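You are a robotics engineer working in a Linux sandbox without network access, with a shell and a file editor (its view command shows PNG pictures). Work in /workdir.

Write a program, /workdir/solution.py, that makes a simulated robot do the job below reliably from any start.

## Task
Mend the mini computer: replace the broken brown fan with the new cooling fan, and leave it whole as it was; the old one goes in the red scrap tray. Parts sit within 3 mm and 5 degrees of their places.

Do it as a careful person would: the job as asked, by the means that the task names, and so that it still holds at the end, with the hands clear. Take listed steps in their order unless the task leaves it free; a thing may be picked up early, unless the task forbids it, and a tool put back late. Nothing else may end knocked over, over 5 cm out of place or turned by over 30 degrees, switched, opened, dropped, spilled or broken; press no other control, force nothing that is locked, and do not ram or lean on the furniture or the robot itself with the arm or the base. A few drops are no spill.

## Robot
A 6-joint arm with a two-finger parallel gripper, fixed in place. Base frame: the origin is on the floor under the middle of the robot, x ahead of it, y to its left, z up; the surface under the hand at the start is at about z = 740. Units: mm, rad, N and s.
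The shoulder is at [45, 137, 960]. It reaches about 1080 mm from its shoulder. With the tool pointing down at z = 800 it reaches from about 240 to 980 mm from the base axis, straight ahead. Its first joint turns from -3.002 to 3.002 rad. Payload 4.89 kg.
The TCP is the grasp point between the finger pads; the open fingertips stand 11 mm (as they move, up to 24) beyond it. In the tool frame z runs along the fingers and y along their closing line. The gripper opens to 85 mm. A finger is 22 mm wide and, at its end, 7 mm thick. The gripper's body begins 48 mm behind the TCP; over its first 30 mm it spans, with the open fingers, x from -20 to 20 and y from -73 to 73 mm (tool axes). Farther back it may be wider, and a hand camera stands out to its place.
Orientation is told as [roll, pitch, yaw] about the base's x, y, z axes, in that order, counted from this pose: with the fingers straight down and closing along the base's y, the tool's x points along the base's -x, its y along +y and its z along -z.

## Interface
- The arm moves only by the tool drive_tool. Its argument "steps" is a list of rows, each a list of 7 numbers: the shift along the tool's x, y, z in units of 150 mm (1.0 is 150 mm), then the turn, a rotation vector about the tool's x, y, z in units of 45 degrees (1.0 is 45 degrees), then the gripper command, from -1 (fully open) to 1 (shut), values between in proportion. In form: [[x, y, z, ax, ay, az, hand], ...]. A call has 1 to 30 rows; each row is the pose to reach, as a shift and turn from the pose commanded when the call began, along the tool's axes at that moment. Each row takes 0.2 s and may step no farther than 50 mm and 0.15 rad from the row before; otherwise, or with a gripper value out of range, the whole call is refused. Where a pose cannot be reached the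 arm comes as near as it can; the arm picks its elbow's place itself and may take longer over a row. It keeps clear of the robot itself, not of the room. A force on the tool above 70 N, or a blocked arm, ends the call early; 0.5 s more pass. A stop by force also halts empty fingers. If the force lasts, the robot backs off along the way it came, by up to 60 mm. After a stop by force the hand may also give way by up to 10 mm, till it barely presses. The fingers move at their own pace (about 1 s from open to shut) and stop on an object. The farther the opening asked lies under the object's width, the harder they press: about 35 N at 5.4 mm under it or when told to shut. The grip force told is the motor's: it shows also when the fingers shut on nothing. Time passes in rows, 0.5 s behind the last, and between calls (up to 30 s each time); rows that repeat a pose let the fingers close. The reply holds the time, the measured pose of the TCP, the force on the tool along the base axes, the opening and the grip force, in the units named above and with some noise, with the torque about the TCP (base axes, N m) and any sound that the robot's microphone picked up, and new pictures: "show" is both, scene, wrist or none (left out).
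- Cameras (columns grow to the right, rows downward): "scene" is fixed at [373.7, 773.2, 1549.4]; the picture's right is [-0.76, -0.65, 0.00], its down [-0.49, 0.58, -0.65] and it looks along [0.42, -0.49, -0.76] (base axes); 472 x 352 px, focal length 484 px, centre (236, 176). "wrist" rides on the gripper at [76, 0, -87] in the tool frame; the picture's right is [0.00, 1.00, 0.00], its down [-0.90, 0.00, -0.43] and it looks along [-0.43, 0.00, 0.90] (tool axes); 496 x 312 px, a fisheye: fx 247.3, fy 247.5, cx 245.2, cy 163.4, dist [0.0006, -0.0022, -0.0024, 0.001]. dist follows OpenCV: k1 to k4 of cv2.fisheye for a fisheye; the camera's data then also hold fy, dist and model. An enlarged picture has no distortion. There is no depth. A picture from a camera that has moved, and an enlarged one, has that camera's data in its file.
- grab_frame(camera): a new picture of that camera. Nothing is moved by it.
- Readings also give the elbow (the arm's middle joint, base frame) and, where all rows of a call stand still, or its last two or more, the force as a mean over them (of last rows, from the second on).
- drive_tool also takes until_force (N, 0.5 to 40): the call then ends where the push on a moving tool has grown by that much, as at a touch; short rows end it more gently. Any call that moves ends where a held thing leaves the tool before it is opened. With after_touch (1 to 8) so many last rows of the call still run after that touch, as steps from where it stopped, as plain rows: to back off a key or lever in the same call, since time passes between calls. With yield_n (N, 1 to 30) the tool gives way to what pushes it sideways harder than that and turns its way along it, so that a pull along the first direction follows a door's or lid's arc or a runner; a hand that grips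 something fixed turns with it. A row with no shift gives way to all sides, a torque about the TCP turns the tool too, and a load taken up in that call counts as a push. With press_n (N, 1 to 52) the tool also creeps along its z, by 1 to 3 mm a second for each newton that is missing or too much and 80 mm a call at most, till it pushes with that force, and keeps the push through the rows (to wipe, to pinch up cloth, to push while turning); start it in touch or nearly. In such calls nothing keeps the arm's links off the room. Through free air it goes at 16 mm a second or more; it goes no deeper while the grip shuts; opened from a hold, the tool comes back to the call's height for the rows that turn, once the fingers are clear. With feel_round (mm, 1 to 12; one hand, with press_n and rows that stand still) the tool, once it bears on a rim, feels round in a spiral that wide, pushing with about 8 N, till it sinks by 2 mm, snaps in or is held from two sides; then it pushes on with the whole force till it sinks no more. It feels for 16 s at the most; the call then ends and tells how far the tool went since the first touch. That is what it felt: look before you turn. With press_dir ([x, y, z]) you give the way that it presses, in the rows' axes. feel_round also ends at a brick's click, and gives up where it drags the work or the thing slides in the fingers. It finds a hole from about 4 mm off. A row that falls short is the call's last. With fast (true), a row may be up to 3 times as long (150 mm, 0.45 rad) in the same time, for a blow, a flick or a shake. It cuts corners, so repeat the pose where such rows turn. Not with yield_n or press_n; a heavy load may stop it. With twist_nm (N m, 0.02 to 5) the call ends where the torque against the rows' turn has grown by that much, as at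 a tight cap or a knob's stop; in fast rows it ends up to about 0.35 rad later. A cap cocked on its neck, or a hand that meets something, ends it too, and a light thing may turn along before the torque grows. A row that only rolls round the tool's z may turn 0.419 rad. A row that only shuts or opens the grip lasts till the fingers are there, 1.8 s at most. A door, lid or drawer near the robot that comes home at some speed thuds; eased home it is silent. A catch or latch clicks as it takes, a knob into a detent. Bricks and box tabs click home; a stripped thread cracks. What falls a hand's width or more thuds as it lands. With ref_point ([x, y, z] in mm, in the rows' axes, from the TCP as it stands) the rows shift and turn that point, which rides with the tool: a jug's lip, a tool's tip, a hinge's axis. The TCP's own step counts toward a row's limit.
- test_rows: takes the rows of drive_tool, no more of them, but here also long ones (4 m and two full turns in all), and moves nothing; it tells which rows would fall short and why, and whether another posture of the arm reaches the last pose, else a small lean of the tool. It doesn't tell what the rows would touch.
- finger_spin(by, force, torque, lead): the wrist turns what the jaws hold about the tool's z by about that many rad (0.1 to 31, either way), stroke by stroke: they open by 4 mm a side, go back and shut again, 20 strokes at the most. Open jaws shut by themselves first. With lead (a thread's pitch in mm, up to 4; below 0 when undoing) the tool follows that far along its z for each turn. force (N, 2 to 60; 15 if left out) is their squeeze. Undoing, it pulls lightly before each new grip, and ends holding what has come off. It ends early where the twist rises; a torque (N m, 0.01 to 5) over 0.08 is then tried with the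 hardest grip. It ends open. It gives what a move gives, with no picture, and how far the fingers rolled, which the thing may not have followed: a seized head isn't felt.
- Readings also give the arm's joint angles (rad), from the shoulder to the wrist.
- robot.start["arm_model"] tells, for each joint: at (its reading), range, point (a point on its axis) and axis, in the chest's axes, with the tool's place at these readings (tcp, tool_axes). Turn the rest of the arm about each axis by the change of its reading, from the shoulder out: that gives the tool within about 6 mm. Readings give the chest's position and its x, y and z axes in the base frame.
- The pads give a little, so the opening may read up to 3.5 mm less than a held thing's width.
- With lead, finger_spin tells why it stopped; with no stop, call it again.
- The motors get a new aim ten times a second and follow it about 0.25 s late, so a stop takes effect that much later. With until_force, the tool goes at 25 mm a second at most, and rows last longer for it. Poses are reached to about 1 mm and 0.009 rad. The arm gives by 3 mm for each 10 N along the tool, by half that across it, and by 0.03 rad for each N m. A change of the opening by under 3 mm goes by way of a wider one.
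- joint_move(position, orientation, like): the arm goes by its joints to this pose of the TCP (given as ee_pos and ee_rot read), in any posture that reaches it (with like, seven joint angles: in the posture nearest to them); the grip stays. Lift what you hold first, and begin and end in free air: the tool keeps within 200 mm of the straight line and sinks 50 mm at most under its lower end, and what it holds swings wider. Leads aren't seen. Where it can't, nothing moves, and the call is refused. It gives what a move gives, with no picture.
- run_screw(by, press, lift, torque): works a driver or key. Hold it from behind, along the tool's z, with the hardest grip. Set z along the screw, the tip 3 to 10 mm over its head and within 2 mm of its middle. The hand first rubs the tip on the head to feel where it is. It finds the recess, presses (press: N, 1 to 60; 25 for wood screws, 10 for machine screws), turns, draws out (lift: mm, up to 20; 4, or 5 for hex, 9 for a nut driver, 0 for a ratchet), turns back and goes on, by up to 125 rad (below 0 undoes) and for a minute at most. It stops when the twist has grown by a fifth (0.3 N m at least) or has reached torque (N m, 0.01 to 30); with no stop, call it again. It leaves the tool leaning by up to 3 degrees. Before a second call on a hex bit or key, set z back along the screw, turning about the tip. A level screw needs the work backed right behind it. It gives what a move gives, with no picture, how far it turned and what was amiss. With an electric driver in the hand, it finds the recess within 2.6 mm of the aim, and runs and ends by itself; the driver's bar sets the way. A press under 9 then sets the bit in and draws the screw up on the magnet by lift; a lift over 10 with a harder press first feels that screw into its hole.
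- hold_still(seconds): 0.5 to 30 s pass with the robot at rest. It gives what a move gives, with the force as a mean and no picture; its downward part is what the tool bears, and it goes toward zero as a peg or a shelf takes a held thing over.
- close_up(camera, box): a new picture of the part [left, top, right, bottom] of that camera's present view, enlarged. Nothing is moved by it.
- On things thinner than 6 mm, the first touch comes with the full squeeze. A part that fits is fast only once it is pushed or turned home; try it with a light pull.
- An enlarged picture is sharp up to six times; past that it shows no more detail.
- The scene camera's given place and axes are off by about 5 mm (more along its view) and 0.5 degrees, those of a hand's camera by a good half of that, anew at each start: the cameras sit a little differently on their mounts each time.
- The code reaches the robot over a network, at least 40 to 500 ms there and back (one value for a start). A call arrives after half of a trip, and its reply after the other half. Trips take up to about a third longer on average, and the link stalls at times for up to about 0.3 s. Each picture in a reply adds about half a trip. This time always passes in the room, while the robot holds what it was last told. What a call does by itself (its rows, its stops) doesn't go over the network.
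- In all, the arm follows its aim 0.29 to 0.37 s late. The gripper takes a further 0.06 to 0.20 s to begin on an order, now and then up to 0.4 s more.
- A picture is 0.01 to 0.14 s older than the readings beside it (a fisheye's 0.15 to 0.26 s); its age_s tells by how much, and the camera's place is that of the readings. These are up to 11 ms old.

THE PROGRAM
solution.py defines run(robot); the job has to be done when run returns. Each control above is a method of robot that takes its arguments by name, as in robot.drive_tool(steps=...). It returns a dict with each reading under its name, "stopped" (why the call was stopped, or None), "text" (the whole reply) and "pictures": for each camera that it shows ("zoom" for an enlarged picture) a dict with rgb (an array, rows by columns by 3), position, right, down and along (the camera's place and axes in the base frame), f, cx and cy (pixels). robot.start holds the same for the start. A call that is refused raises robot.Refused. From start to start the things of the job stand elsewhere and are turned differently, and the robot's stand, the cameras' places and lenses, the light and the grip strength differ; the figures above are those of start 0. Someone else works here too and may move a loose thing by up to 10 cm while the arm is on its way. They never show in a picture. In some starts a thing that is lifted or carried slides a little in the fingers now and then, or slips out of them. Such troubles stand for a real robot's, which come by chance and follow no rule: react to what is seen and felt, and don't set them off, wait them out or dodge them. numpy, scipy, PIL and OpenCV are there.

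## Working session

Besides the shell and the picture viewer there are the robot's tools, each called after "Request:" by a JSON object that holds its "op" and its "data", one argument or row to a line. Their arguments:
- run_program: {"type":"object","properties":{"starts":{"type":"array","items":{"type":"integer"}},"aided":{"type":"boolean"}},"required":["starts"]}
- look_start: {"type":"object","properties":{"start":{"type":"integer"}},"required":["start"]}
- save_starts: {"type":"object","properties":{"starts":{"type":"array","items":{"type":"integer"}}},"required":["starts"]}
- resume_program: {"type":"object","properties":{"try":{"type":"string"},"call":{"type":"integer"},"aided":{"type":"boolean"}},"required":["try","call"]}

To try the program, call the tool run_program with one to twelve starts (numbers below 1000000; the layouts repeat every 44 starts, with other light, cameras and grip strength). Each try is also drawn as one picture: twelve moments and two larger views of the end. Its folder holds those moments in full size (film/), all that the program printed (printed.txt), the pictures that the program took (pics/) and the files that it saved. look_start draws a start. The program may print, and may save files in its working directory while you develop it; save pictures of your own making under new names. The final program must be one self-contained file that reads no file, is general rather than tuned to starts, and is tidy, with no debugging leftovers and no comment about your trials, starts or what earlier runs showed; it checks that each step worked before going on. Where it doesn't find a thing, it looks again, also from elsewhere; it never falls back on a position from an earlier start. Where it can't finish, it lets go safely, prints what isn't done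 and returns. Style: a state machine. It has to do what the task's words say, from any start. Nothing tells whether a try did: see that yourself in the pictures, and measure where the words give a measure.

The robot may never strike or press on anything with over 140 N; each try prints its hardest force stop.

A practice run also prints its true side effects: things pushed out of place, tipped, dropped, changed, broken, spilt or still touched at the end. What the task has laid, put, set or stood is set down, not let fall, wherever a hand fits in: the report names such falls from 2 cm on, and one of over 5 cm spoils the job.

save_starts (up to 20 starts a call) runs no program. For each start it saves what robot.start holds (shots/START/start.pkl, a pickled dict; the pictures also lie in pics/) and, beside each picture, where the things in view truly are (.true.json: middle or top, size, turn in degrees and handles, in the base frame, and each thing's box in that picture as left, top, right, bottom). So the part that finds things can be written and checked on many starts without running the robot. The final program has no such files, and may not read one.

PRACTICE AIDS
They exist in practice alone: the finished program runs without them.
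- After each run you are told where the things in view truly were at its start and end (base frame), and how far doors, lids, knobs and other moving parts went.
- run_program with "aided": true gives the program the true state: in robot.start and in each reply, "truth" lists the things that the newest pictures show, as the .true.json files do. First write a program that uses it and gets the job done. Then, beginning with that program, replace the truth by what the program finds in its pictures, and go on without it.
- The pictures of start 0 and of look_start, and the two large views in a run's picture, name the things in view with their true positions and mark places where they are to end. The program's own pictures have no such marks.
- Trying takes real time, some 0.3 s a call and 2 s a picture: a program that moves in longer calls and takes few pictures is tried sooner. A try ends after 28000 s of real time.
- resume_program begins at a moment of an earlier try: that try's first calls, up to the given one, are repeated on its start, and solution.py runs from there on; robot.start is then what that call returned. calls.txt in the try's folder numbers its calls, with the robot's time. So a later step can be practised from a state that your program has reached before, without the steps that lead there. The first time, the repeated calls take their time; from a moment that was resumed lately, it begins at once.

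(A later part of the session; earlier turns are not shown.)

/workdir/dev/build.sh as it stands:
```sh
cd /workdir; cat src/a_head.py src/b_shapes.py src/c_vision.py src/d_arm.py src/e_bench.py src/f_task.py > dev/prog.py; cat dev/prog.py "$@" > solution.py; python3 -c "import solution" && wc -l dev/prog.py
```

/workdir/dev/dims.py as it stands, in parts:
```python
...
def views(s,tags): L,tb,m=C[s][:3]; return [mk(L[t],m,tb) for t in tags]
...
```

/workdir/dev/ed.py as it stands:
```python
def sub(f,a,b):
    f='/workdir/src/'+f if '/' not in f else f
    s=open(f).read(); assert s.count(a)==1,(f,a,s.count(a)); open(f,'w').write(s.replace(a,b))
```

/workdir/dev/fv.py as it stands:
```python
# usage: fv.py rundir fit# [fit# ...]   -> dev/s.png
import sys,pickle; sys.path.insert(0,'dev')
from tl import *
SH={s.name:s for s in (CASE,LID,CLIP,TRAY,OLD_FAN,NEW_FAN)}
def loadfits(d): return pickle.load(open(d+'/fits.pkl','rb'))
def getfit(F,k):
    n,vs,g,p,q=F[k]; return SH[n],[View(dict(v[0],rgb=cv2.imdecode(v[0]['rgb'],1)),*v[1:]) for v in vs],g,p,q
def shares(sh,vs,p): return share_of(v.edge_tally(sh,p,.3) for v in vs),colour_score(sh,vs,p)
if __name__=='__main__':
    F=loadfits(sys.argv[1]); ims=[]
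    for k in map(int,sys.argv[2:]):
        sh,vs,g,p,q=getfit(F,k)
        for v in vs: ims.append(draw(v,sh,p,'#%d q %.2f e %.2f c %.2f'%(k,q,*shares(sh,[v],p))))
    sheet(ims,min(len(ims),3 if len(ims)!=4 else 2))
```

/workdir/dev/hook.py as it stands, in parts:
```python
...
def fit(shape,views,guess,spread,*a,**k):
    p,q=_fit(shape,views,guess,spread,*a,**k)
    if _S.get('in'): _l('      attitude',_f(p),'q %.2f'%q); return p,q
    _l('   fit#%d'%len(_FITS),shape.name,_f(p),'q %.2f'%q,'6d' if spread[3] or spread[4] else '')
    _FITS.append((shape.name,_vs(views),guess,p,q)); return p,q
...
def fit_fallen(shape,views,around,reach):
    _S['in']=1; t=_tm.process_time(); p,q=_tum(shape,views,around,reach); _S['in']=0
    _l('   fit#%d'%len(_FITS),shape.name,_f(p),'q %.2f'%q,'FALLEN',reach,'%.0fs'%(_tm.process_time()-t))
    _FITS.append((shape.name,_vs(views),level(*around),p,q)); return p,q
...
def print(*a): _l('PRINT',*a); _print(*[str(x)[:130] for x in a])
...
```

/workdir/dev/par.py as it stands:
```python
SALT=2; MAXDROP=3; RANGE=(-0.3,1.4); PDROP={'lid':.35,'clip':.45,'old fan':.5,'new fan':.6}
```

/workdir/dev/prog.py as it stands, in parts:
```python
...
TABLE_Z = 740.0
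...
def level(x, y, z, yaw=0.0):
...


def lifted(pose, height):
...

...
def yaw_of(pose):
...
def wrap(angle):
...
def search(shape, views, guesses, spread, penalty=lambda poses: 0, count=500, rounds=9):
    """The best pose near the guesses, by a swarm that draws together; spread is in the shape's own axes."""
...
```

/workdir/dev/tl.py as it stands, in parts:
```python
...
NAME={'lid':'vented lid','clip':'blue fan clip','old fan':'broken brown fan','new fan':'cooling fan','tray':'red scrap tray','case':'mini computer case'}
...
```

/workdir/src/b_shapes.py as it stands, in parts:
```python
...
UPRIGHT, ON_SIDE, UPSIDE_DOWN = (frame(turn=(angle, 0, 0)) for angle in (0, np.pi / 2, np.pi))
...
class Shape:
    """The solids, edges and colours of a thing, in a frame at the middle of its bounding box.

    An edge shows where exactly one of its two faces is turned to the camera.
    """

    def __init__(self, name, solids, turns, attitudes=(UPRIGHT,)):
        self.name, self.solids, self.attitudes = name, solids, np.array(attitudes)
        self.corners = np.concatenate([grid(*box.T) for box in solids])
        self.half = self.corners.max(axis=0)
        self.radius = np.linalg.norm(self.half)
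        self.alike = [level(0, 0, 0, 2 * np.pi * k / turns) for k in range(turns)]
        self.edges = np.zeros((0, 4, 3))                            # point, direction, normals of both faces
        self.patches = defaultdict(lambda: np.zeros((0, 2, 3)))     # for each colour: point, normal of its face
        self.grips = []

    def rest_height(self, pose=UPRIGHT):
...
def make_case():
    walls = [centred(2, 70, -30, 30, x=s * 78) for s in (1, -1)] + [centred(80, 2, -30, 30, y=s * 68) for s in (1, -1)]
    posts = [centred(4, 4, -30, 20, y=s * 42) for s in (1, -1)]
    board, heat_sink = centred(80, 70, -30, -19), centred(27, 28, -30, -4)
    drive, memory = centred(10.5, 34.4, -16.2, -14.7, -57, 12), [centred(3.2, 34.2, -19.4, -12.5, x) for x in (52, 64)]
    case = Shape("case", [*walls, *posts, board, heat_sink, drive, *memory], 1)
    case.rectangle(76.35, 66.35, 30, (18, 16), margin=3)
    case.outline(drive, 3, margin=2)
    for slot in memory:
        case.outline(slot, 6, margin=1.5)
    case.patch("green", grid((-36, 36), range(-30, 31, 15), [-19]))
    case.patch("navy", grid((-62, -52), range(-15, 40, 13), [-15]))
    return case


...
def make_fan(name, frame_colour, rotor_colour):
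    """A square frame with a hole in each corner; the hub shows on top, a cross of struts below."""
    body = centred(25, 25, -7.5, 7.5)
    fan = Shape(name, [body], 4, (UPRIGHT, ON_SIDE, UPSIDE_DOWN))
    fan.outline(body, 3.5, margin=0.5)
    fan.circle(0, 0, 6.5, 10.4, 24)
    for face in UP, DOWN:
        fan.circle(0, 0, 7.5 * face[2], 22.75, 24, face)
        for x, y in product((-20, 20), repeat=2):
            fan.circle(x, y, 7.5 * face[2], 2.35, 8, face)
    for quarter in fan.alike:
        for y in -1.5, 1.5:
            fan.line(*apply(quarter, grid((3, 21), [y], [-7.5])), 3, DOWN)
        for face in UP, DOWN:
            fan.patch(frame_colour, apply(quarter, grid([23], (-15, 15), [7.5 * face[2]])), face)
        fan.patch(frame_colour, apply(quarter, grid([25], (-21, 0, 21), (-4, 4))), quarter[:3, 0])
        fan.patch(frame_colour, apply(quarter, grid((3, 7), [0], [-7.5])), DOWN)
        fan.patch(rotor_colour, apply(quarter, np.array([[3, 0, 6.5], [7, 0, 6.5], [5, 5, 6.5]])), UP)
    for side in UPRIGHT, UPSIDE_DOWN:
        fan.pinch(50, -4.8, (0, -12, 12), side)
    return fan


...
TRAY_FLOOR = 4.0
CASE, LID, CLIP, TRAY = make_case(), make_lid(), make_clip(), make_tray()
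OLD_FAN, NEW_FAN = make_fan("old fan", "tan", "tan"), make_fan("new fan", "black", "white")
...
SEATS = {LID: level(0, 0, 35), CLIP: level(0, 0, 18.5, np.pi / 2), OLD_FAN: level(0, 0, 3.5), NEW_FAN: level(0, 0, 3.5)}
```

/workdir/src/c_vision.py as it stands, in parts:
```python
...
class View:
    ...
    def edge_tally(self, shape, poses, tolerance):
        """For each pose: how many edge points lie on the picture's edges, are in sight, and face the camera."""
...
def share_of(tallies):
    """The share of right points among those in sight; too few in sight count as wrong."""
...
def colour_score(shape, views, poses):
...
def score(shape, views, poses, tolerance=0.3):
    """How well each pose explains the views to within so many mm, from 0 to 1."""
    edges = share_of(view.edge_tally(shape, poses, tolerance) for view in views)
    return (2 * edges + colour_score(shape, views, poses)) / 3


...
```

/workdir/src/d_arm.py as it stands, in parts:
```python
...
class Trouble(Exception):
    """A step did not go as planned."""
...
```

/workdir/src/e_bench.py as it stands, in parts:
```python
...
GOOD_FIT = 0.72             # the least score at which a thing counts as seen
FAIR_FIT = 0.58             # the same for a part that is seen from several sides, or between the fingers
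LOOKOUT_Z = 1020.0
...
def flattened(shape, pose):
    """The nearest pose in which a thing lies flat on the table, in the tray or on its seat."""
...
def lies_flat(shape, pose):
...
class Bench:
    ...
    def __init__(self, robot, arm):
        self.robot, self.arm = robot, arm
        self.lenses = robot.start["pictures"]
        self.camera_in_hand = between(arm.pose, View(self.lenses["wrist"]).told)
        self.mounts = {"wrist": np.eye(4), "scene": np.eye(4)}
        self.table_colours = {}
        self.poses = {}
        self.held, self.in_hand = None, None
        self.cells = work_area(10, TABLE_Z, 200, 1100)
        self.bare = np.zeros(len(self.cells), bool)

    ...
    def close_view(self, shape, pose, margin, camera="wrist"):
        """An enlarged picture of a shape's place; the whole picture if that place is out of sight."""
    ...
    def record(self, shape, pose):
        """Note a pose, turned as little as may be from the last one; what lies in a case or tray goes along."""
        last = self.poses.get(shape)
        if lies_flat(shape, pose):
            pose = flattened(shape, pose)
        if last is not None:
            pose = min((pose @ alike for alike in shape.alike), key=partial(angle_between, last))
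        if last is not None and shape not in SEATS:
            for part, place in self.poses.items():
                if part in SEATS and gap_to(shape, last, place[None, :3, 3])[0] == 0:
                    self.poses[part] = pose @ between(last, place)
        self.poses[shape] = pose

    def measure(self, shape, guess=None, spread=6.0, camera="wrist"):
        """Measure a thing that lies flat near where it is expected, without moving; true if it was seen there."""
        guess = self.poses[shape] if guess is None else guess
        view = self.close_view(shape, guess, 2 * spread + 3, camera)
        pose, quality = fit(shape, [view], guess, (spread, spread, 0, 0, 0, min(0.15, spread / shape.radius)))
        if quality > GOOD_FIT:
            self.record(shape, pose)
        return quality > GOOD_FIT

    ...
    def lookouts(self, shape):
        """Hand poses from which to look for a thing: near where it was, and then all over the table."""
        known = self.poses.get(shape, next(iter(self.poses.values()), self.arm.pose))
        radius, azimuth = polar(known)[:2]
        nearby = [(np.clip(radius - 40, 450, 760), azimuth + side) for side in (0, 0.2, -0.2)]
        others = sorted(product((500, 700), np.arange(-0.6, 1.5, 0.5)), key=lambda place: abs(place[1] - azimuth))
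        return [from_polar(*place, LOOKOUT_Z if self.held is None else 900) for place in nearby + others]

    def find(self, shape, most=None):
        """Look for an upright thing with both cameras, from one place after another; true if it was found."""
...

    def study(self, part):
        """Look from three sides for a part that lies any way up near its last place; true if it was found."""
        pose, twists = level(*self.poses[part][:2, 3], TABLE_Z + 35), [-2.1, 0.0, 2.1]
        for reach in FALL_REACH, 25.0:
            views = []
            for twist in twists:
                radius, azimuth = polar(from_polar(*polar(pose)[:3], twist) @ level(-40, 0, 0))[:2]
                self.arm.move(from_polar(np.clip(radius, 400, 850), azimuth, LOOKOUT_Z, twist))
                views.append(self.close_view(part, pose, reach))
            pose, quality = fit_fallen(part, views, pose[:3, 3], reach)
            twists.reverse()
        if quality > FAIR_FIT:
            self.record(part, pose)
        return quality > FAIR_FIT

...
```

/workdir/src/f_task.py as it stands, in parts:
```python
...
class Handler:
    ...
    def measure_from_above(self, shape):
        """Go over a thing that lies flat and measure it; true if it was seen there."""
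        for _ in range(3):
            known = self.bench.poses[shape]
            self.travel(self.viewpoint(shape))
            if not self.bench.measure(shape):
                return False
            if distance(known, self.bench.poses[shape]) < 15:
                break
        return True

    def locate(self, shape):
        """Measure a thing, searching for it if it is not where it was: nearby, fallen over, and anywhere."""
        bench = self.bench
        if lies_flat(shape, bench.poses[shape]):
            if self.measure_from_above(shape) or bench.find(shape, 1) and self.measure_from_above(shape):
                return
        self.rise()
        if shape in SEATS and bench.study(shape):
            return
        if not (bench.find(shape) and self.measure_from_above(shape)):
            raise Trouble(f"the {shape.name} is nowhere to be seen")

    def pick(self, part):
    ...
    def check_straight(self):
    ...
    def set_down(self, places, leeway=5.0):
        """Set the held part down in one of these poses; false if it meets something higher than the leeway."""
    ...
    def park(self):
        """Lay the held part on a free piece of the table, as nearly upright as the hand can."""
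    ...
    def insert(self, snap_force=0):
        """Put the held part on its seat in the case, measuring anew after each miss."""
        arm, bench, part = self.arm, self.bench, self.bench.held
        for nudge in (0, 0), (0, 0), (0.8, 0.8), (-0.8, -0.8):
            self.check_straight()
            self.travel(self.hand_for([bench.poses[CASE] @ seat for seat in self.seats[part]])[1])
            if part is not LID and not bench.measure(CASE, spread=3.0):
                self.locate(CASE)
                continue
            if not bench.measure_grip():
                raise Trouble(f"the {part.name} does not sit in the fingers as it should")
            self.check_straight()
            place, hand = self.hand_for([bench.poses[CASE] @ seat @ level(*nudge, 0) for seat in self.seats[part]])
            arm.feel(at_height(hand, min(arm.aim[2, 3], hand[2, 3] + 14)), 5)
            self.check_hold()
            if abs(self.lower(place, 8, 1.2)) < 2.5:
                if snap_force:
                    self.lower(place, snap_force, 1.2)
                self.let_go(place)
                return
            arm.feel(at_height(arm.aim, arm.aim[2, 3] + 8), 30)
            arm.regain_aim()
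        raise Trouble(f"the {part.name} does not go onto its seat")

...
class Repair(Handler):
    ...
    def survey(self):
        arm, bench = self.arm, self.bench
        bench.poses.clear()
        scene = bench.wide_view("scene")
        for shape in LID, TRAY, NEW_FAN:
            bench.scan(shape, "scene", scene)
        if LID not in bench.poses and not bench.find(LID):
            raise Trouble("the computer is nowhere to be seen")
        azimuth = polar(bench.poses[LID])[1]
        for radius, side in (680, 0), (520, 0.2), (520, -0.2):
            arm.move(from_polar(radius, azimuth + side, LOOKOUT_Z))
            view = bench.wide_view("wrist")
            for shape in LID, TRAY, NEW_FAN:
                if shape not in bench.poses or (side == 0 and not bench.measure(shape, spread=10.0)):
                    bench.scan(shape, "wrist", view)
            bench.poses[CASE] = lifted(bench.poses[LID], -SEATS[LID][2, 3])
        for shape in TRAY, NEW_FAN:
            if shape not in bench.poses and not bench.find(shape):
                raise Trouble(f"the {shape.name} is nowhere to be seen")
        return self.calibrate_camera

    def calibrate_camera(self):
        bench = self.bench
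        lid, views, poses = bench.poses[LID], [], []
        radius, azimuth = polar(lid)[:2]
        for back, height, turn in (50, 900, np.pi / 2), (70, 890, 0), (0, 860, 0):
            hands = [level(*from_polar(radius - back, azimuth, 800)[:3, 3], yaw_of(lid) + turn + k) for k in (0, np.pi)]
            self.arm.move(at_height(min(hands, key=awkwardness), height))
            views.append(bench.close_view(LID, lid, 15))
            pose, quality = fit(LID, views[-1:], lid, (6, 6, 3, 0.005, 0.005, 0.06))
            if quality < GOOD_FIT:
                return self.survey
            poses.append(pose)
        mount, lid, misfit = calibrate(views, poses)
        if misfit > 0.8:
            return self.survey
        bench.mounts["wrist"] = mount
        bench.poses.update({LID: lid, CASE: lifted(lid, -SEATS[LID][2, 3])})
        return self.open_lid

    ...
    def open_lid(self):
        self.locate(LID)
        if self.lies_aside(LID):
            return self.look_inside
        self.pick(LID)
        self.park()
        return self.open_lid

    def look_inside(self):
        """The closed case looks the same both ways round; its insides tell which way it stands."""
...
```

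```bash
cd /workdir && grep -n "fit#.*q 0\.\(5[5-9]\|6.\|7[0-5]\)" runs/018_start{29,30,31,32,33,34,35,37,39,40}/log.txt | grep -v "FALLEN 150" | cut -c10-130
```

```text
start29/log.txt:13:   8.2 c7      fit#3 lid   572.5  494.8  805.0 yaw   30.0 tilt  0.0 q 0.72 
start29/log.txt:15:   8.2 c9      fit#5 new fan   709.3  318.7  747.5 yaw   29.1 tilt  0.0 q 0.67 
start29/log.txt:17:   8.2 c10     fit#6 new fan   708.8  319.5  747.5 yaw   29.0 tilt  0.0 q 0.62 
start29/log.txt:64:  69.6 c41     fit#17 case   576.4  495.7  770.0 yaw   30.6 tilt  0.0 q 0.55 
start29/log.txt:294: 535.4 c180    fit#48 old fan   577.1  306.9  825.9 yaw   46.0 tilt 17.5 q 0.71 6d
start30/log.txt:18:   8.2 c11     fit#7 new fan   687.5  211.6  747.5 yaw   18.8 tilt  0.0 q 0.75 
start30/log.txt:98: 144.9 c66     fit#20 case   745.3  377.8  770.0 yaw  119.2 tilt  0.0 q 0.55 
start30/log.txt:172: 317.3 c116    fit#30 clip   705.5  430.0  763.0 yaw   28.8 tilt  2.0 q 0.72 6d
start31/log.txt:98: 127.0 c66     fit#20 case   549.2  433.4  770.0 yaw  139.8 tilt  0.0 q 0.56 
start31/log.txt:483: 760.0 c327    fit#98 case   550.4  434.4  770.0 yaw  -40.1 tilt  0.0 q 0.63 
start31/log.txt:494: 781.1 c333    fit#100 case   550.3  434.5  770.0 yaw  -40.1 tilt  0.0 q 0.65 
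start31/log.txt:505: 802.0 c339    fit#102 case   550.2  434.3  770.0 yaw  -40.1 tilt  0.0 q 0.65 
start31/log.txt:544: 892.5 c365    fit#106 clip   573.6  436.0  787.9 yaw  150.0 tilt 96.5 q 0.71 6d
start31/log.txt:552: 898.8 c369    fit#107 clip   573.6  433.6  823.5 yaw  148.2 tilt 90.6 q 0.65 6d
start31/log.txt:566: 914.4 c374    fit#109 clip   455.1  284.9  757.7 yaw   45.3 tilt  3.1 q 0.61 6d
start31/log.txt:573: 921.4 c377    fit#110 clip   419.6   97.3  821.2 yaw    0.9 tilt 10.7 q 0.75 6d
start31/log.txt:577: 927.7 c379    fit#111 clip   420.2  167.9  753.2 yaw    0.9 tilt  1.3 q 0.69 6d
start32/log.txt:213: 366.3 c128    fit#38 old fan   664.0  410.7  839.8 yaw -179.7 tilt 48.7 q 0.61 6d
start33/log.txt:28:  17.7 c21     fit#13 new fan   767.3  484.9  747.5 yaw   76.7 tilt  0.0 q 0.71 
start33/log.txt:34:  23.8 c26     fit#16 new fan   765.4  477.5  747.5 yaw   76.7 tilt  0.0 q 0.71 
start33/log.txt:43:  31.3 c35     fit#22 new fan   768.7  475.6  747.5 yaw   77.9 tilt  0.0 q 0.73 
start34/log.txt:95: 148.3 c65     fit#18 case   639.1  600.5  770.0 yaw   85.1 tilt  0.0 q 0.57 
start35/log.txt:11:   0.0 c4      fit#2 new fan   638.1  370.0  747.5 yaw   16.6 tilt  0.0 q 0.72 
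start35/log.txt:136: 250.7 c96     fit#24 case   779.3  430.8  770.0 yaw   89.7 tilt  0.0 q 0.58 
start35/log.txt:212: 384.5 c144    fit#36 old fan   768.1  379.5  773.7 yaw  179.7 tilt 40.0 q 0.75 FALLEN 25.0 14s
start37/log.txt:341: 618.9 c210    fit#50 new fan   393.1  616.4  764.4 yaw  135.4 tilt 90.0 q 0.71 FALLEN 25.0 15s
start37/log.txt:347: 652.2 c214    fit#51 new fan   393.9  616.0  765.3 yaw  135.3 tilt 89.9 q 0.72 6d
start39/log.txt:156: 266.9 c103    fit#31 old fan   638.8  361.4  746.7 yaw -170.9 tilt  1.8 q 0.75 FALLEN 25.0 15s
start39/log.txt:265: 528.3 c174    fit#45 new fan   620.7  515.8  778.1 yaw   25.6 tilt 13.1 q 0.75 FALLEN 25.0 15s
```

```bash
cd /workdir && sed -n '5,50p' runs/018_start33/log.txt | cut -c1-120; sed -n '470,510p' runs/018_start31/log.txt | grep -v TRUTH | cut -c1-140; python3 dev/fv.py runs/018_start33 13 16 22 && cp dev/s.png dev/s1.png && python3 dev/fv.py runs/018_start31 98 100 109 && python3 -c "
import cv2,numpy as np
a,b=cv2.imread('dev/s1.png'),cv2.imread('dev/s.png'); w=max(a.shape[1],b.shape[1]); cv2.imwrite('dev/s.png',np.vstack([np.pad(i,((0,0),(0,w-i.shape[1]),(0,0))) for i in (a,b)]))"
```

```text
   0.0 c1   scan lid scene
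   0.0 c2      fit#0 lid   597.2  614.3  805.0 yaw   82.5 tilt  0.0 q 0.97 
   0.0 c2   scan tray scene
   0.0 c3      fit#1 tray   596.5  321.3  752.5 yaw   81.1 tilt  0.0 q 0.83 
   0.0 c3   scan new fan scene
   0.0 c4      fit#2 new fan    59.7  357.2  747.5 yaw   79.5 tilt  0.0 q 0.33 
   0.0 c5      fit#3 new fan    19.0 -315.8  747.5 yaw   -0.7 tilt  0.0 q 0.28 
   0.0 c6      fit#4 new fan    58.2  319.7  747.5 yaw   80.5 tilt  0.0 q 0.29 
   0.0 c7           TRUTH red scrap tray [605.0, 332.0, 752.0] -98.0 0
   6.7 c7         drive   508.6  511.9 1019.4 yaw   37.2 tilt  0.2 err [ 0.9  0.  -0.6] F [-0.4, -0.7, 0.4] o 85.3  
   6.7 c9      fit#5 lid   601.5  625.3  805.0 yaw   84.8 tilt  0.0 q 0.78 
   6.7 c10     fit#6 tray   604.6  328.1  752.5 yaw   81.9 tilt  0.0 q 0.97 
   6.7 c10  scan new fan wrist
   6.7 c11     fit#7 new fan   631.6  640.7  747.5 yaw   -6.9 tilt  0.0 q 0.42 
   6.7 c12     fit#8 new fan   637.6  683.1  747.5 yaw   83.0 tilt  0.0 q 0.45 
   6.7 c13     fit#9 new fan   635.0  664.2  747.5 yaw  -12.4 tilt  0.0 q 0.39 
  12.6 c14        drive   318.0  451.6 1019.3 yaw   45.4 tilt  0.2 err [ 0.3 -0.  -0.7] F [-0.1, 0.1, 0.6] o 85.3  
  12.6 c15  scan new fan wrist
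  12.6 c16     fit#10 new fan   677.0  652.3  747.5 yaw   -7.1 tilt  0.0 q 0.49 
  12.6 c17     fit#11 new fan   677.0  652.2  747.5 yaw   83.0 tilt  0.0 q 0.49 
  12.6 c18     fit#12 new fan   677.1  659.9  747.5 yaw    3.9 tilt  0.0 q 0.44 
  17.7 c19        drive   473.4  315.9 1020.2 yaw   22.5 tilt  0.2 err [0.1 0.3 0.2] F [-0.1, -0.5, 0.4] o 85.3  
  17.7 c20  scan new fan wrist
  17.7 c21     fit#13 new fan   767.3  484.9  747.5 yaw   76.7 tilt  0.0 q 0.71 
  17.7 c22     fit#14 new fan   672.1 -175.9  747.5 yaw   53.5 tilt  0.0 q 0.25 
  17.7 c23     fit#15 new fan   658.9 -176.5  747.5 yaw   -0.4 tilt  0.0 q 0.36 
  17.7 c23  find new fan
  23.8 c24        drive   557.7  575.3 1020.6 yaw   38.8 tilt  0.1 err [0.2 0.7 0.6] F [-0.3, -0.9, 0.2] o 85.3  
  23.8 c24  scan new fan wrist
  23.8 c26     fit#16 new fan   765.4  477.5  747.5 yaw   76.7 tilt  0.0 q 0.71 
  23.8 c27     fit#17 new fan   626.6  647.6  747.5 yaw   -5.6 tilt  0.0 q 0.39 
  23.8 c28     fit#18 new fan   626.4  667.2  747.5 yaw   -6.9 tilt  0.0 q 0.42 
  23.8 c28  scan new fan scene
  23.8 c30     fit#19 new fan   193.9 -927.0  747.5 yaw   80.2 tilt  0.0 q 0.32 
  23.8 c31     fit#20 new fan   651.2 -179.6  747.5 yaw   11.0 tilt  0.0 q 0.27 
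  23.8 c32     fit#21 new fan   160.0 -974.8  747.5 yaw   78.7 tilt  0.0 q 0.43 
  31.3 c33        drive   434.2  661.9 1021.7 yaw   50.5 tilt  0.3 err [ 0.8 -0.   1.7] F [0.1, 0.6, 0.6] o 85.3  
  31.3 c33  scan new fan wrist
  31.3 c35     fit#22 new fan   768.7  475.6  747.5 yaw   77.9 tilt  0.0 q 0.73 
  31.3 c35  calibrate_camera
  36.3 c36        drive   569.4  588.5  899.6 yaw   -5.3 tilt  0.2 err [ 0.7  1.  -0.4] F [0.5, -0.8, -1.2] o 85.3  
  36.3 c37     fit#23 lid   599.1  625.1  812.6 yaw   83.1 tilt  0.2 q 0.98 6d
  41.6 c38        drive   555.8  572.6  890.4 yaw   84.9 tilt  0.1 err [0.2 0.2 0.4] F [-0.9, -0.7, 0.4] o 85.3  
  41.6 c39     fit#24 lid   599.9  616.8  812.0 yaw   83.1 tilt  0.2 q 0.96 6d
  44.1 c40        drive   601.2  625.3  861.5 yaw   84.9 tilt  0.1 err [-0.3 -0.   1.5] F [0.0, 0.0, 0.9] o 85.3  
  44.1 c41     fit#25 lid   599.9  616.1  812.5 yaw   83.1 tilt  0.2 q 0.98 6d
 745.4 c321       drive   627.4 -110.2  770.6 yaw  -52.1 tilt  0.2 err [ 0.2 -0.8  0.6] F [0.2, -0.1, 0.1] o 13.0  
 747.8 c322       drive   627.4 -110.0  784.8 yaw  -52.1 tilt  0.2 err [ 0.2 -0.6  0.8] F [0.1, 0.2, -0.1] o 13.0  
 750.0 c323       drive   626.2 -109.6  847.3 yaw  -52.1 tilt  0.2 err [-1.  -0.2  0.6] F [-0.6, -0.4, -0.1] o 13.0  
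 750.0 c324    fit#97 clip   625.8 -109.0  824.3 yaw  127.8 tilt  1.1 q 0.90 6d
 750.0 c324   in hand True [ -0.7   0.  -23. ] [ -0.6   2.  179.9]
 750.0 c324 insert
 755.3 c325       drive   587.4  161.9  846.6 yaw  -90.7 tilt  0.7 err [ 0.3 -0.3  0. ] F [0.2, 0.0, 0.1] o 13.0  
 760.0 c326       drive   546.9  433.5  847.0 yaw -130.0 tilt  1.2 err [-0.1 -0.4  0.5] F [-0.2, 0.1, -0.3] o 13.0  
 760.0 c327    fit#98 case   550.4  434.4  770.0 yaw  -40.1 tilt  0.0 q 0.63 
 760.0 c327 locate case
 765.6 c328       drive   547.7  434.0  847.0 yaw  -40.2 tilt  0.9 err [-0.1  0.1  0.3] F [1.2, -0.1, -0.3] o 13.0  
 770.6 c329       drive   548.4  433.6  847.3 yaw   49.7 tilt  0.2 err [-0.3 -0.3  0.3] F [0.4, -0.3, 0.3] o 13.0  
 770.6 c330    fit#99 case   548.7  433.8  770.0 yaw  -40.2 tilt  0.0 q 0.89 
 776.1 c331       drive   548.0  433.3  846.9 yaw  -40.3 tilt  0.6 err [ 0.2 -0.6  0.2] F [0.2, 0.1, 0.1] o 13.0  
 781.1 c332       drive   547.1  433.8  846.2 yaw -130.1 tilt  1.2 err [ 0.1 -0.1 -0.3] F [0.0, -0.7, -0.6] o 13.0  
 781.1 c333    fit#100 case   550.3  434.5  770.0 yaw  -40.1 tilt  0.0 q 0.65 
 781.1 c333 locate case
 786.5 c334       drive   547.3  433.5  846.2 yaw  -40.4 tilt  0.7 err [-0.5 -0.3 -0.5] F [0.2, -0.2, -0.1] o 13.0  
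 791.5 c335       drive   547.9  433.5  847.2 yaw   49.8 tilt  0.1 err [-0.8 -0.3  0.2] F [-0.5, 0.2, 0.2] o 13.0  
 791.5 c336    fit#101 case   548.6  434.0  770.0 yaw  -40.1 tilt  0.0 q 0.89 
 797.0 c337       drive   547.1  434.3  846.6 yaw  -40.0 tilt  0.7 err [-0.7  0.4 -0.1] F [0.5, 0.2, -0.4] o 13.0  
 802.0 c338       drive   547.0  434.6  846.3 yaw -129.8 tilt  1.3 err [ 0.1  0.6 -0.2] F [-0.2, 0.3, -0.4] o 13.0  
 802.0 c339    fit#102 case   550.2  434.3  770.0 yaw  -40.1 tilt  0.0 q 0.65 
 802.0 c339 locate case
 807.4 c340       drive   547.6  433.6  846.4 yaw  -40.2 tilt  0.7 err [-0.2 -0.4 -0.3] F [-0.2, 0.5, 0.1] o 13.0  
 812.4 c341       drive   548.4  433.7  847.0 yaw   49.7 tilt  0.1 err [-0.2 -0.3  0. ] F [0.2, -1.0, -0.1] o 13.0  
```

View /workdir/dev/s.png

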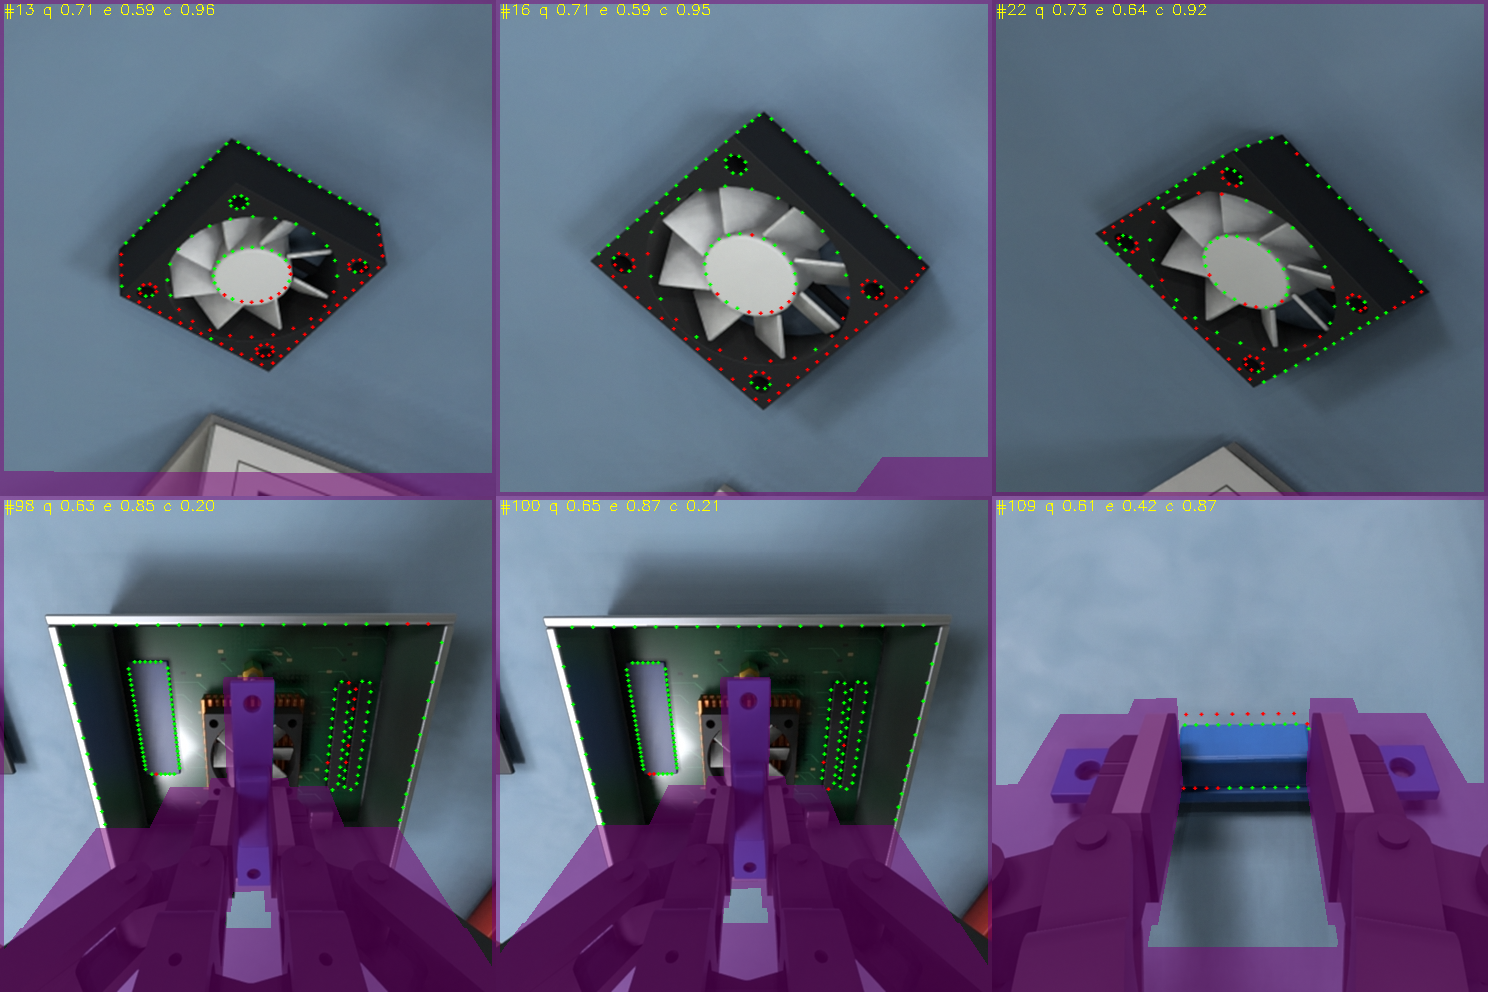

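```bash
cd /workdir && cat > dev/stat.py <<'EOF'
# edge / colour shares of right and wrong fits
import sys,re,glob; sys.path.insert(0,'dev')
from fv import *
rows=[]
for d in sorted(sum([glob.glob('runs/'+a+'*') for a in sys.argv[1:]],[])):
    try: F=loadfits(d)
    except Exception: continue
    T={}; cal=False
    for l in open(d+'/log.txt'):
        m=re.search(r'TRUTH ([a-z ]+) \[(.*)\] (\S+) (\S+)',l)
        if m: T[m[1]]=(np.array(eval(m[2])),float(m[3]),float(m[4]))
        if ' mount ' in l: cal=True
        m=re.search(r'fit#(\d+)',l)
        if m and 'TUMBLED' not in l and 'FALLEN 150' not in l:
            k=int(m[1]); n=F[k][0]
            if NAME[n] not in T: continue
            sh,vs,g,p,q=getfit(F,k); t=T[NAME[n]]
            err=np.linalg.norm(p[:3,3]-t[0]); scene='dist' not in vs[0].picture and np.linalg.norm(vs[0].told[:3,3]-p[:3,3])>600
            yerr=abs(wrap((yaw_of(p)-np.radians(t[1])-(np.pi/2 if sh is CLIP else 0))*len(sh.alike)))/len(sh.alike)
            right=err<(4 if cal and not scene else 20) and (t[2]>5 or yerr<.1)
            wrong=err>25 or (t[2]<5 and yerr>.5)
            kind='scene' if scene else 'uncal' if not cal else 'study' if len(vs)>1 else '6d' if '6d' in l else 'plane'
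            if right or wrong: rows.append((n,kind,right,*shares(sh,vs,p),d[5:],k,t[2]))
pickle.dump(rows,open('dev/stat.pkl','wb'))
from collections import defaultdict
G=defaultdict(list)
for r in rows: G[r[:3]].append(r[3:])
for k in sorted(G):
    v=G[k]; q=lambda r:(2*r[0]+r[1])/3
    v.sort(key=q,reverse=not k[2]); E=np.array([r[:2] for r in v])
    print('%-8s %-5s %-5s n%-4d'%(*k,len(v)),'e %.2f %.2f %.2f c %.2f %.2f %.2f |'%(*np.percentile(E[:,0],(0,50,100)),*np.percentile(E[:,1],(0,50,100))),' '.join('%.2f/%.2f(%s#%d)'%(r[0],r[1],r[2].replace('_start','s'),r[3]) for r in v[:3]))
EOF
time python3 dev/stat.py 013_ 015_ 017_ 018_
```

```text
case     plane False n36   e 0.02 0.57 0.66 c 0.00 0.50 0.67 | 0.66/0.50(017s20#20) 0.64/0.50(018s43#22) 0.63/0.50(013s17#21)
case     plane True  n132  e 0.74 0.82 0.92 c 0.20 1.00 1.00 | 0.85/0.20(018s31#98) 0.87/0.21(018s31#100) 0.88/0.20(018s31#102)
clip     6d    False n121  e 0.24 0.55 0.85 c 0.00 0.55 1.00 | 0.82/0.97(015s24#438) 0.78/1.00(015s24#210) 0.79/0.98(015s26#257)
clip     6d    True  n347  e 0.49 0.85 0.96 c 0.49 0.98 1.00 | 0.49/0.57(015s26#75) 0.53/0.59(015s21#65) 0.53/0.62(015s21#55)
clip     plane False n314  e 0.02 0.37 0.88 c 0.00 0.09 1.00 | 0.88/1.00(015s24#436) 0.86/1.00(015s26#89) 0.84/1.00(015s24#437)
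clip     plane True  n226  e 0.21 0.83 0.94 c 0.50 0.99 1.00 | 0.21/0.55(015s26#139) 0.33/0.58(015s26#183) 0.35/0.66(015s26#159)
clip     scene False n357  e 0.00 0.37 0.73 c 0.00 0.35 1.00 | 0.73/1.00(015s24#169) 0.65/0.90(015s24#158) 0.56/0.90(018s36#164)
clip     scene True  n42   e 0.48 0.51 0.55 c 0.89 0.90 0.99 | 0.49/0.89(015s24#137) 0.49/0.90(015s24#102) 0.50/0.89(015s24#327)
clip     study False n10   e 0.23 0.28 0.50 c 0.42 0.80 0.93 | 0.42/0.78(018s36#124) 0.35/0.83(018s36#222) 0.30/0.90(018s36#173)
clip     study True  n32   e 0.66 0.73 0.84 c 0.84 0.93 1.00 | 0.66/0.87(018s43#49) 0.66/0.87(018s43#36) 0.66/0.87(018s43#40)
lid      6d    False n39   e 0.00 0.98 1.00 c 0.00 0.00 1.00 | 0.63/0.89(015s19#66) 1.00/0.00(015s20#30) 1.00/0.00(015s27#22)
lid      6d    True  n298  e 0.89 0.96 0.99 c 0.77 1.00 1.00 | 0.93/0.81(015s26#25) 0.95/0.77(018s32#14) 0.92/0.86(018s32#73)
lid      plane False n18   e 0.08 0.29 0.63 c 0.39 0.58 1.00 | 0.63/0.89(015s19#67) 0.41/1.00(015s26#20) 0.41/0.90(015s19#65)
lid      plane True  n176  e 0.86 0.96 0.99 c 0.67 1.00 1.00 | 0.89/0.67(018s32#15) 0.95/0.73(018s40#55) 0.92/0.81(018s34#53)
lid      scene False n1    e 0.75 0.75 0.75 c 1.00 1.00 1.00 | 0.75/1.00(018s37#0)
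lid      scene True  n35   e 0.68 0.89 0.96 c 0.97 1.00 1.00 | 0.68/1.00(015s21#0) 0.71/1.00(015s27#0) 0.72/1.00(018s36#0)
lid      study True  n13   e 0.83 0.91 0.96 c 0.92 1.00 1.00 | 0.83/1.00(018s35#19) 0.88/0.92(018s39#17) 0.88/0.97(017s26#15)
lid      uncal False n7    e 0.96 0.97 0.98 c 0.00 0.00 0.00 | 0.98/0.00(015s20#9) 0.97/0.00(015s20#11) 0.97/0.00(015s27#10)
lid      uncal True  n161  e 0.59 0.95 0.99 c 0.00 1.00 1.00 | 0.96/0.00(015s27#9) 0.59/1.00(018s29#3) 0.67/1.00(018s33#5)
new fan  6d    False n11   e 0.03 0.37 0.83 c 0.00 0.52 0.81 | 0.83/0.77(015s25#97) 0.56/0.73(015s25#78) 0.63/0.55(015s25#87)
new fan  6d    True  n167  e 0.54 0.91 0.95 c 0.27 0.98 1.00 | 0.54/0.51(018s37#52) 0.56/0.50(017s25#47) 0.82/0.27(017s25#46)
new fan  plane False n31   e 0.03 0.24 0.76 c 0.04 0.49 0.78 | 0.76/0.77(015s25#96) 0.75/0.36(015s25#77) 0.60/0.60(015s25#88)
new fan  plane True  n80   e 0.54 0.91 0.94 c 0.77 0.95 1.00 | 0.54/0.97(013s6#55) 0.83/0.85(015s28#111) 0.90/0.77(013s11#39)
new fan  scene False n58   e 0.00 0.20 0.90 c 0.07 0.60 1.00 | 0.90/1.00(015s25#121) 0.41/0.67(018s33#10) 0.40/0.67(018s33#11)
new fan  scene True  n24   e 0.62 0.81 0.94 c 0.70 0.92 1.00 | 0.62/0.89(015s21#4) 0.63/0.89(018s35#2) 0.67/0.82(015s27#2)
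new fan  study True  n22   e 0.62 0.83 0.90 c 0.42 0.82 0.99 | 0.80/0.42(017s25#45) 0.62/0.90(018s37#50) 0.77/0.71(018s39#45)
new fan  uncal False n7    e 0.24 0.35 0.40 c 0.53 0.54 0.61 | 0.40/0.56(018s33#8) 0.38/0.54(018s29#7) 0.36/0.53(018s33#7)
new fan  uncal True  n60   e 0.51 0.89 0.94 c 0.69 0.88 1.00 | 0.51/0.82(018s29#6) 0.56/0.90(018s29#5) 0.67/0.69(013s12#6)
old fan  6d    False n5    e 0.26 0.32 0.45 c 0.69 0.88 0.88 | 0.45/0.81(015s28#54) 0.36/0.88(015s28#40) 0.32/0.88(015s28#69)
old fan  6d    True  n202  e 0.56 0.93 0.97 c 0.12 1.00 1.00 | 0.85/0.12(018s32#38) 0.59/0.65(015s28#81) 0.70/0.69(015s21#124)
old fan  plane False n20   e 0.00 0.26 0.46 c 0.00 0.84 1.00 | 0.46/0.84(015s28#55) 0.32/0.97(015s28#59) 0.33/0.91(015s21#118)
old fan  plane True  n132  e 0.50 0.93 0.97 c 0.59 0.95 1.00 | 0.50/0.65(015s28#65) 0.51/0.65(015s28#49) 0.63/0.59(015s28#80)
old fan  study True  n14   e 0.64 0.80 0.89 c 0.82 0.88 0.99 | 0.64/0.96(018s35#36) 0.69/0.86(018s39#31) 0.67/0.94(017s20#32)
tray     plane True  n112  e 0.69 0.92 0.99 c 0.77 1.00 1.00 | 0.69/1.00(015s26#47) 0.69/1.00(015s28#29) 0.69/1.00(018s33#39)
tray     scene False n10   e 0.14 0.56 0.86 c 0.43 1.00 1.00 | 0.86/1.00(018s37#1) 0.71/1.00(018s35#1) 0.71/1.00(018s39#1)
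tray     scene True  n12   e 0.71 0.86 0.95 c 0.95 1.00 1.00 | 0.71/0.99(013s6#1) 0.80/1.00(013s3#1) 0.82/0.95(018s34#1)
tray     uncal False n1    e 0.71 0.71 0.71 c 0.88 0.88 0.88 | 0.71/0.88(018s43#9)
tray     uncal True  n36   e 0.36 0.84 0.96 c 0.85 1.00 1.00 | 0.36/0.85(018s39#6) 0.62/1.00(015s28#5) 0.64/0.99(013s12#5)
real	6m19.298s
user	6m9.201s
sys	0m8.416s
```

```bash
cd /workdir && python3 - <<'EOF'
import sys; sys.path.insert(0,'dev')
from ed import sub
sub('src/b_shapes.py','''    An edge shows where exactly one of its two faces is turned to the camera.
    """

    def __init__(self, name, solids, turns, attitudes=(UPRIGHT,)):
        self.name, self.solids, self.attitudes = name, solids, np.array(attitudes)
''','''    An edge shows where exactly one of its two faces is turned to the camera.  Colours count less in
    recognising a glossy thing, and more where they alone tell it from another.
    """

    def __init__(self, name, solids, turns, attitudes=(UPRIGHT,), colour_weight=0.3):
        self.name, self.solids, self.attitudes, self.colour_weight = name, solids, attitudes, colour_weight
''')
sub('src/b_shapes.py','drive, *memory], 1)','drive, *memory], 1, colour_weight=0.15)')
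sub('src/b_shapes.py','fan = Shape(name, [body], 4, (UPRIGHT, ON_SIDE, UPSIDE_DOWN))','fan = Shape(name, [body], 4, (UPRIGHT, ON_SIDE, UPSIDE_DOWN), colour_weight=0.4)')
sub('src/c_vision.py','return (2 * edges + colour_score(shape, views, poses)) / 3','return edges + shape.colour_weight * (colour_score(shape, views, poses) - edges)')
sub('src/e_bench.py','''        self.table_colours = {}
''','''        self.depth_doubt = {"wrist": 6.0, "scene": 6.0}
        self.table_colours = {}
''')
sub('src/e_bench.py','''        pose, quality = fit(shape, [view], guess, (spread, spread, 0, 0, 0, min(0.15, spread / shape.radius)))
        if quality > GOOD_FIT:
            self.record(shape, pose)
''','''        spreads = spread, spread, self.depth_doubt[camera], 0, 0, min(0.15, spread / shape.radius)
        pose, quality = fit(shape, [view], guess, spreads)
        if quality > GOOD_FIT:
            self.record(shape, lifted(pose, guess[2, 3] - pose[2, 3]))
''')
sub('src/e_bench.py','LOOKOUT_Z if self.held is None else 900','LOOKOUT_Z')
sub('src/e_bench.py','''    def study(self, part):
        """Look from three sides for a part that lies any way up near its last place; true if it was found."""
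        pose, twists = level(*self.poses[part][:2, 3], TABLE_Z + 35), [-2.1, 0.0, 2.1]''','''    def study(self, shape):
        """Look from three sides for a thing that lies any way up near its last place; true if it was found."""
        pose, twists = level(*self.poses[shape][:2, 3], TABLE_Z + 35), [-2.1, 0.0, 2.1]''')
sub('src/e_bench.py','''                views.append(self.close_view(part, pose, reach))
            pose, quality = fit_fallen(part, views, pose[:3, 3], reach)
            twists.reverse()
        if quality > FAIR_FIT:
            self.record(part, pose)
''','''                views.append(self.close_view(shape, pose, reach))
            pose, quality = fit_fallen(shape, views, pose[:3, 3], reach)
            twists.reverse()
        if quality > FAIR_FIT:
            self.record(shape, pose)
''')
sub('src/e_bench.py','''        if lies_flat(shape, pose):
            pose = flattened(shape, pose)''','''        if shape not in SEATS or lies_flat(shape, pose):
            pose = flattened(shape, pose)''')
sub('src/e_bench.py','FAIR_FIT = 0.58 ','FAIR_FIT = 0.6  ')
sub('src/f_task.py','''        if shape in SEATS and bench.study(shape):
            return
        if not (bench.find(shape) and self.measure_from_above(shape)):
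            raise Trouble(f"the {shape.name} is nowhere to be seen")
''','''        if not (bench.study(shape) or bench.find(shape) and bench.study(shape)):
            raise Trouble(f"the {shape.name} is nowhere to be seen")
''')
sub('src/f_task.py','''                self.locate(CASE)
                continue
''','''                self.park()
                self.locate(CASE)
                return
''')
sub('src/f_task.py','''        for _ in range(3):
            self.check_straight()
            middle = lifted(bench.poses[TRAY], TRAY_FLOOR - TRAY.half[2] + OLD_FAN.half[2])
            if self.set_down([middle @ alike for alike in OLD_FAN.alike]):
                return False
            self.locate(TRAY)
        raise Trouble("the old fan cannot be set down in the tray")
''','''        self.check_straight()
        middle = lifted(bench.poses[TRAY], TRAY_FLOOR - TRAY.half[2] + OLD_FAN.half[2])
        if not self.set_down([middle @ alike for alike in OLD_FAN.alike]):
            raise Trouble("the old fan meets something above the floor of the tray")
        return False
''')
sub('src/f_task.py','''        bench.mounts["wrist"] = mount
''','''        bench.mounts["wrist"], bench.depth_doubt["wrist"] = mount, 0.0
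''')
sub('src/f_task.py','(6, 6, 3, 0.005, 0.005, 0.06)','(6, 6, 6, 0.005, 0.005, 0.06)')
s=open('dev/hook.py').read()
s=s.replace("'6d' if spread[3] or spread[4] else '')","'e%.2f'%share_of(v.edge_tally(shape,p,.3) for v in views),'6d' if spread[3] or spread[4] else '')")
open('dev/hook.py','w').write(s)
EOF
echo "SALT=3; MAXDROP=1; OVER_TRAY=True; RANGE=(0.15,0.3); PDROP={'old fan':1}" > dev/par.py; sh dev/build.sh dev/hook.py dev/par.py dev/drop.py; awk 'length>120{print FILENAME": "FNR": "length}' src/*.py
```

```text
1288 dev/prog.py
```

Request:
{"op": "run_program", "data": {
  "starts": [33,41,42],
  "aided": true
}}

```text
start 33: the program ran to its end; ended at 355 s after 173 calls; force stops 0; side effects: none; picture: runs/020_start33/film.png
truly, at the start (base frame, mm): mini computer case middle [604.0, 620.0, 770.0], turned -97.0 degrees; cooling fan middle [766.0, 478.0, 747.0], turned 166.0 degrees; vented lid middle [604.0, 620.0, 805.0], turned -97.0 degrees; red scrap tray top [605.0, 332.0, 744.0], turned -98.0 degrees
truly, at the end (base frame, mm): mini computer case middle [603.0, 620.0, 770.0], turned -97.0 degrees; vented lid middle [603.0, 620.0, 805.0], turned -97.0 degrees; broken brown fan middle [606.0, 363.0, 751.0], turned -99.0 degrees; red scrap tray top [605.0, 332.0, 744.0], turned -98.0 degrees; red scrap tray middle [605.0, 332.0, 752.0], turned -98.0 degrees
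Trouble with the step to put the old fan in the tray: the held thing left the tool
Trouble with the step to put the clip back: the clip is no longer between the fingers
Done: the new fan is in, the computer is closed and the old fan is in the tray.

start 41: the program ran to its end; ended at 337 s after 156 calls; force stops 0; side effects: none; picture: runs/020_start41/film.png
truly, at the start (base frame, mm): mini computer case middle [656.0, 615.0, 770.0], turned -109.0 degrees; cooling fan middle [641.0, 405.0, 747.0], turned -37.0 degrees; vented lid middle [656.0, 615.0, 805.0], turned -109.0 degrees; red scrap tray top [688.0, 234.0, 744.0], turned -165.0 degrees; red scrap tray middle [688.0, 234.0, 752.0], turned -165.0 degrees
truly, at the end (base frame, mm): mini computer case middle [656.0, 615.0, 770.0], turned -109.0 degrees; vented lid middle [656.0, 615.0, 805.0], turned -109.0 degrees; broken brown fan middle [671.0, 242.0, 751.0], turned -164.0 degrees; red scrap tray top [688.0, 234.0, 744.0], turned -165.0 degrees; red scrap tray middle [688.0, 234.0, 752.0], turned -165.0 degrees
Trouble with the step to put the old fan in the tray: the held thing left the tool
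Done: the new fan is in, the computer is closed and the old fan is in the tray.

start 42: the program ran to its end; ended at 342 s after 154 calls; force stops 0; side effects: none; picture: runs/020_start42/film.png
truly, at the start (base frame, mm): mini computer case middle [659.0, 527.0, 770.0], turned -51.0 degrees; cooling fan middle [727.0, 344.0, 747.0], turned 14.0 degrees; vented lid middle [659.0, 527.0, 805.0], turned -51.0 degrees; red scrap tray top [753.0, 204.0, 744.0], turned 76.0 degrees
truly, at the end (base frame, mm): mini computer case middle [659.0, 527.0, 770.0], turned -51.0 degrees; vented lid middle [659.0, 527.0, 805.0], turned -51.0 degrees; broken brown fan middle [749.0, 215.0, 751.0], turned -101.0 degrees; red scrap tray top [753.0, 204.0, 744.0], turned 76.0 degrees; red scrap tray middle [753.0, 204.0, 752.0], turned 76.0 degrees
Trouble with the step to put the old fan in the tray: the held thing left the tool
Done: the new fan is in, the computer is closed and the old fan is in the tray.
```

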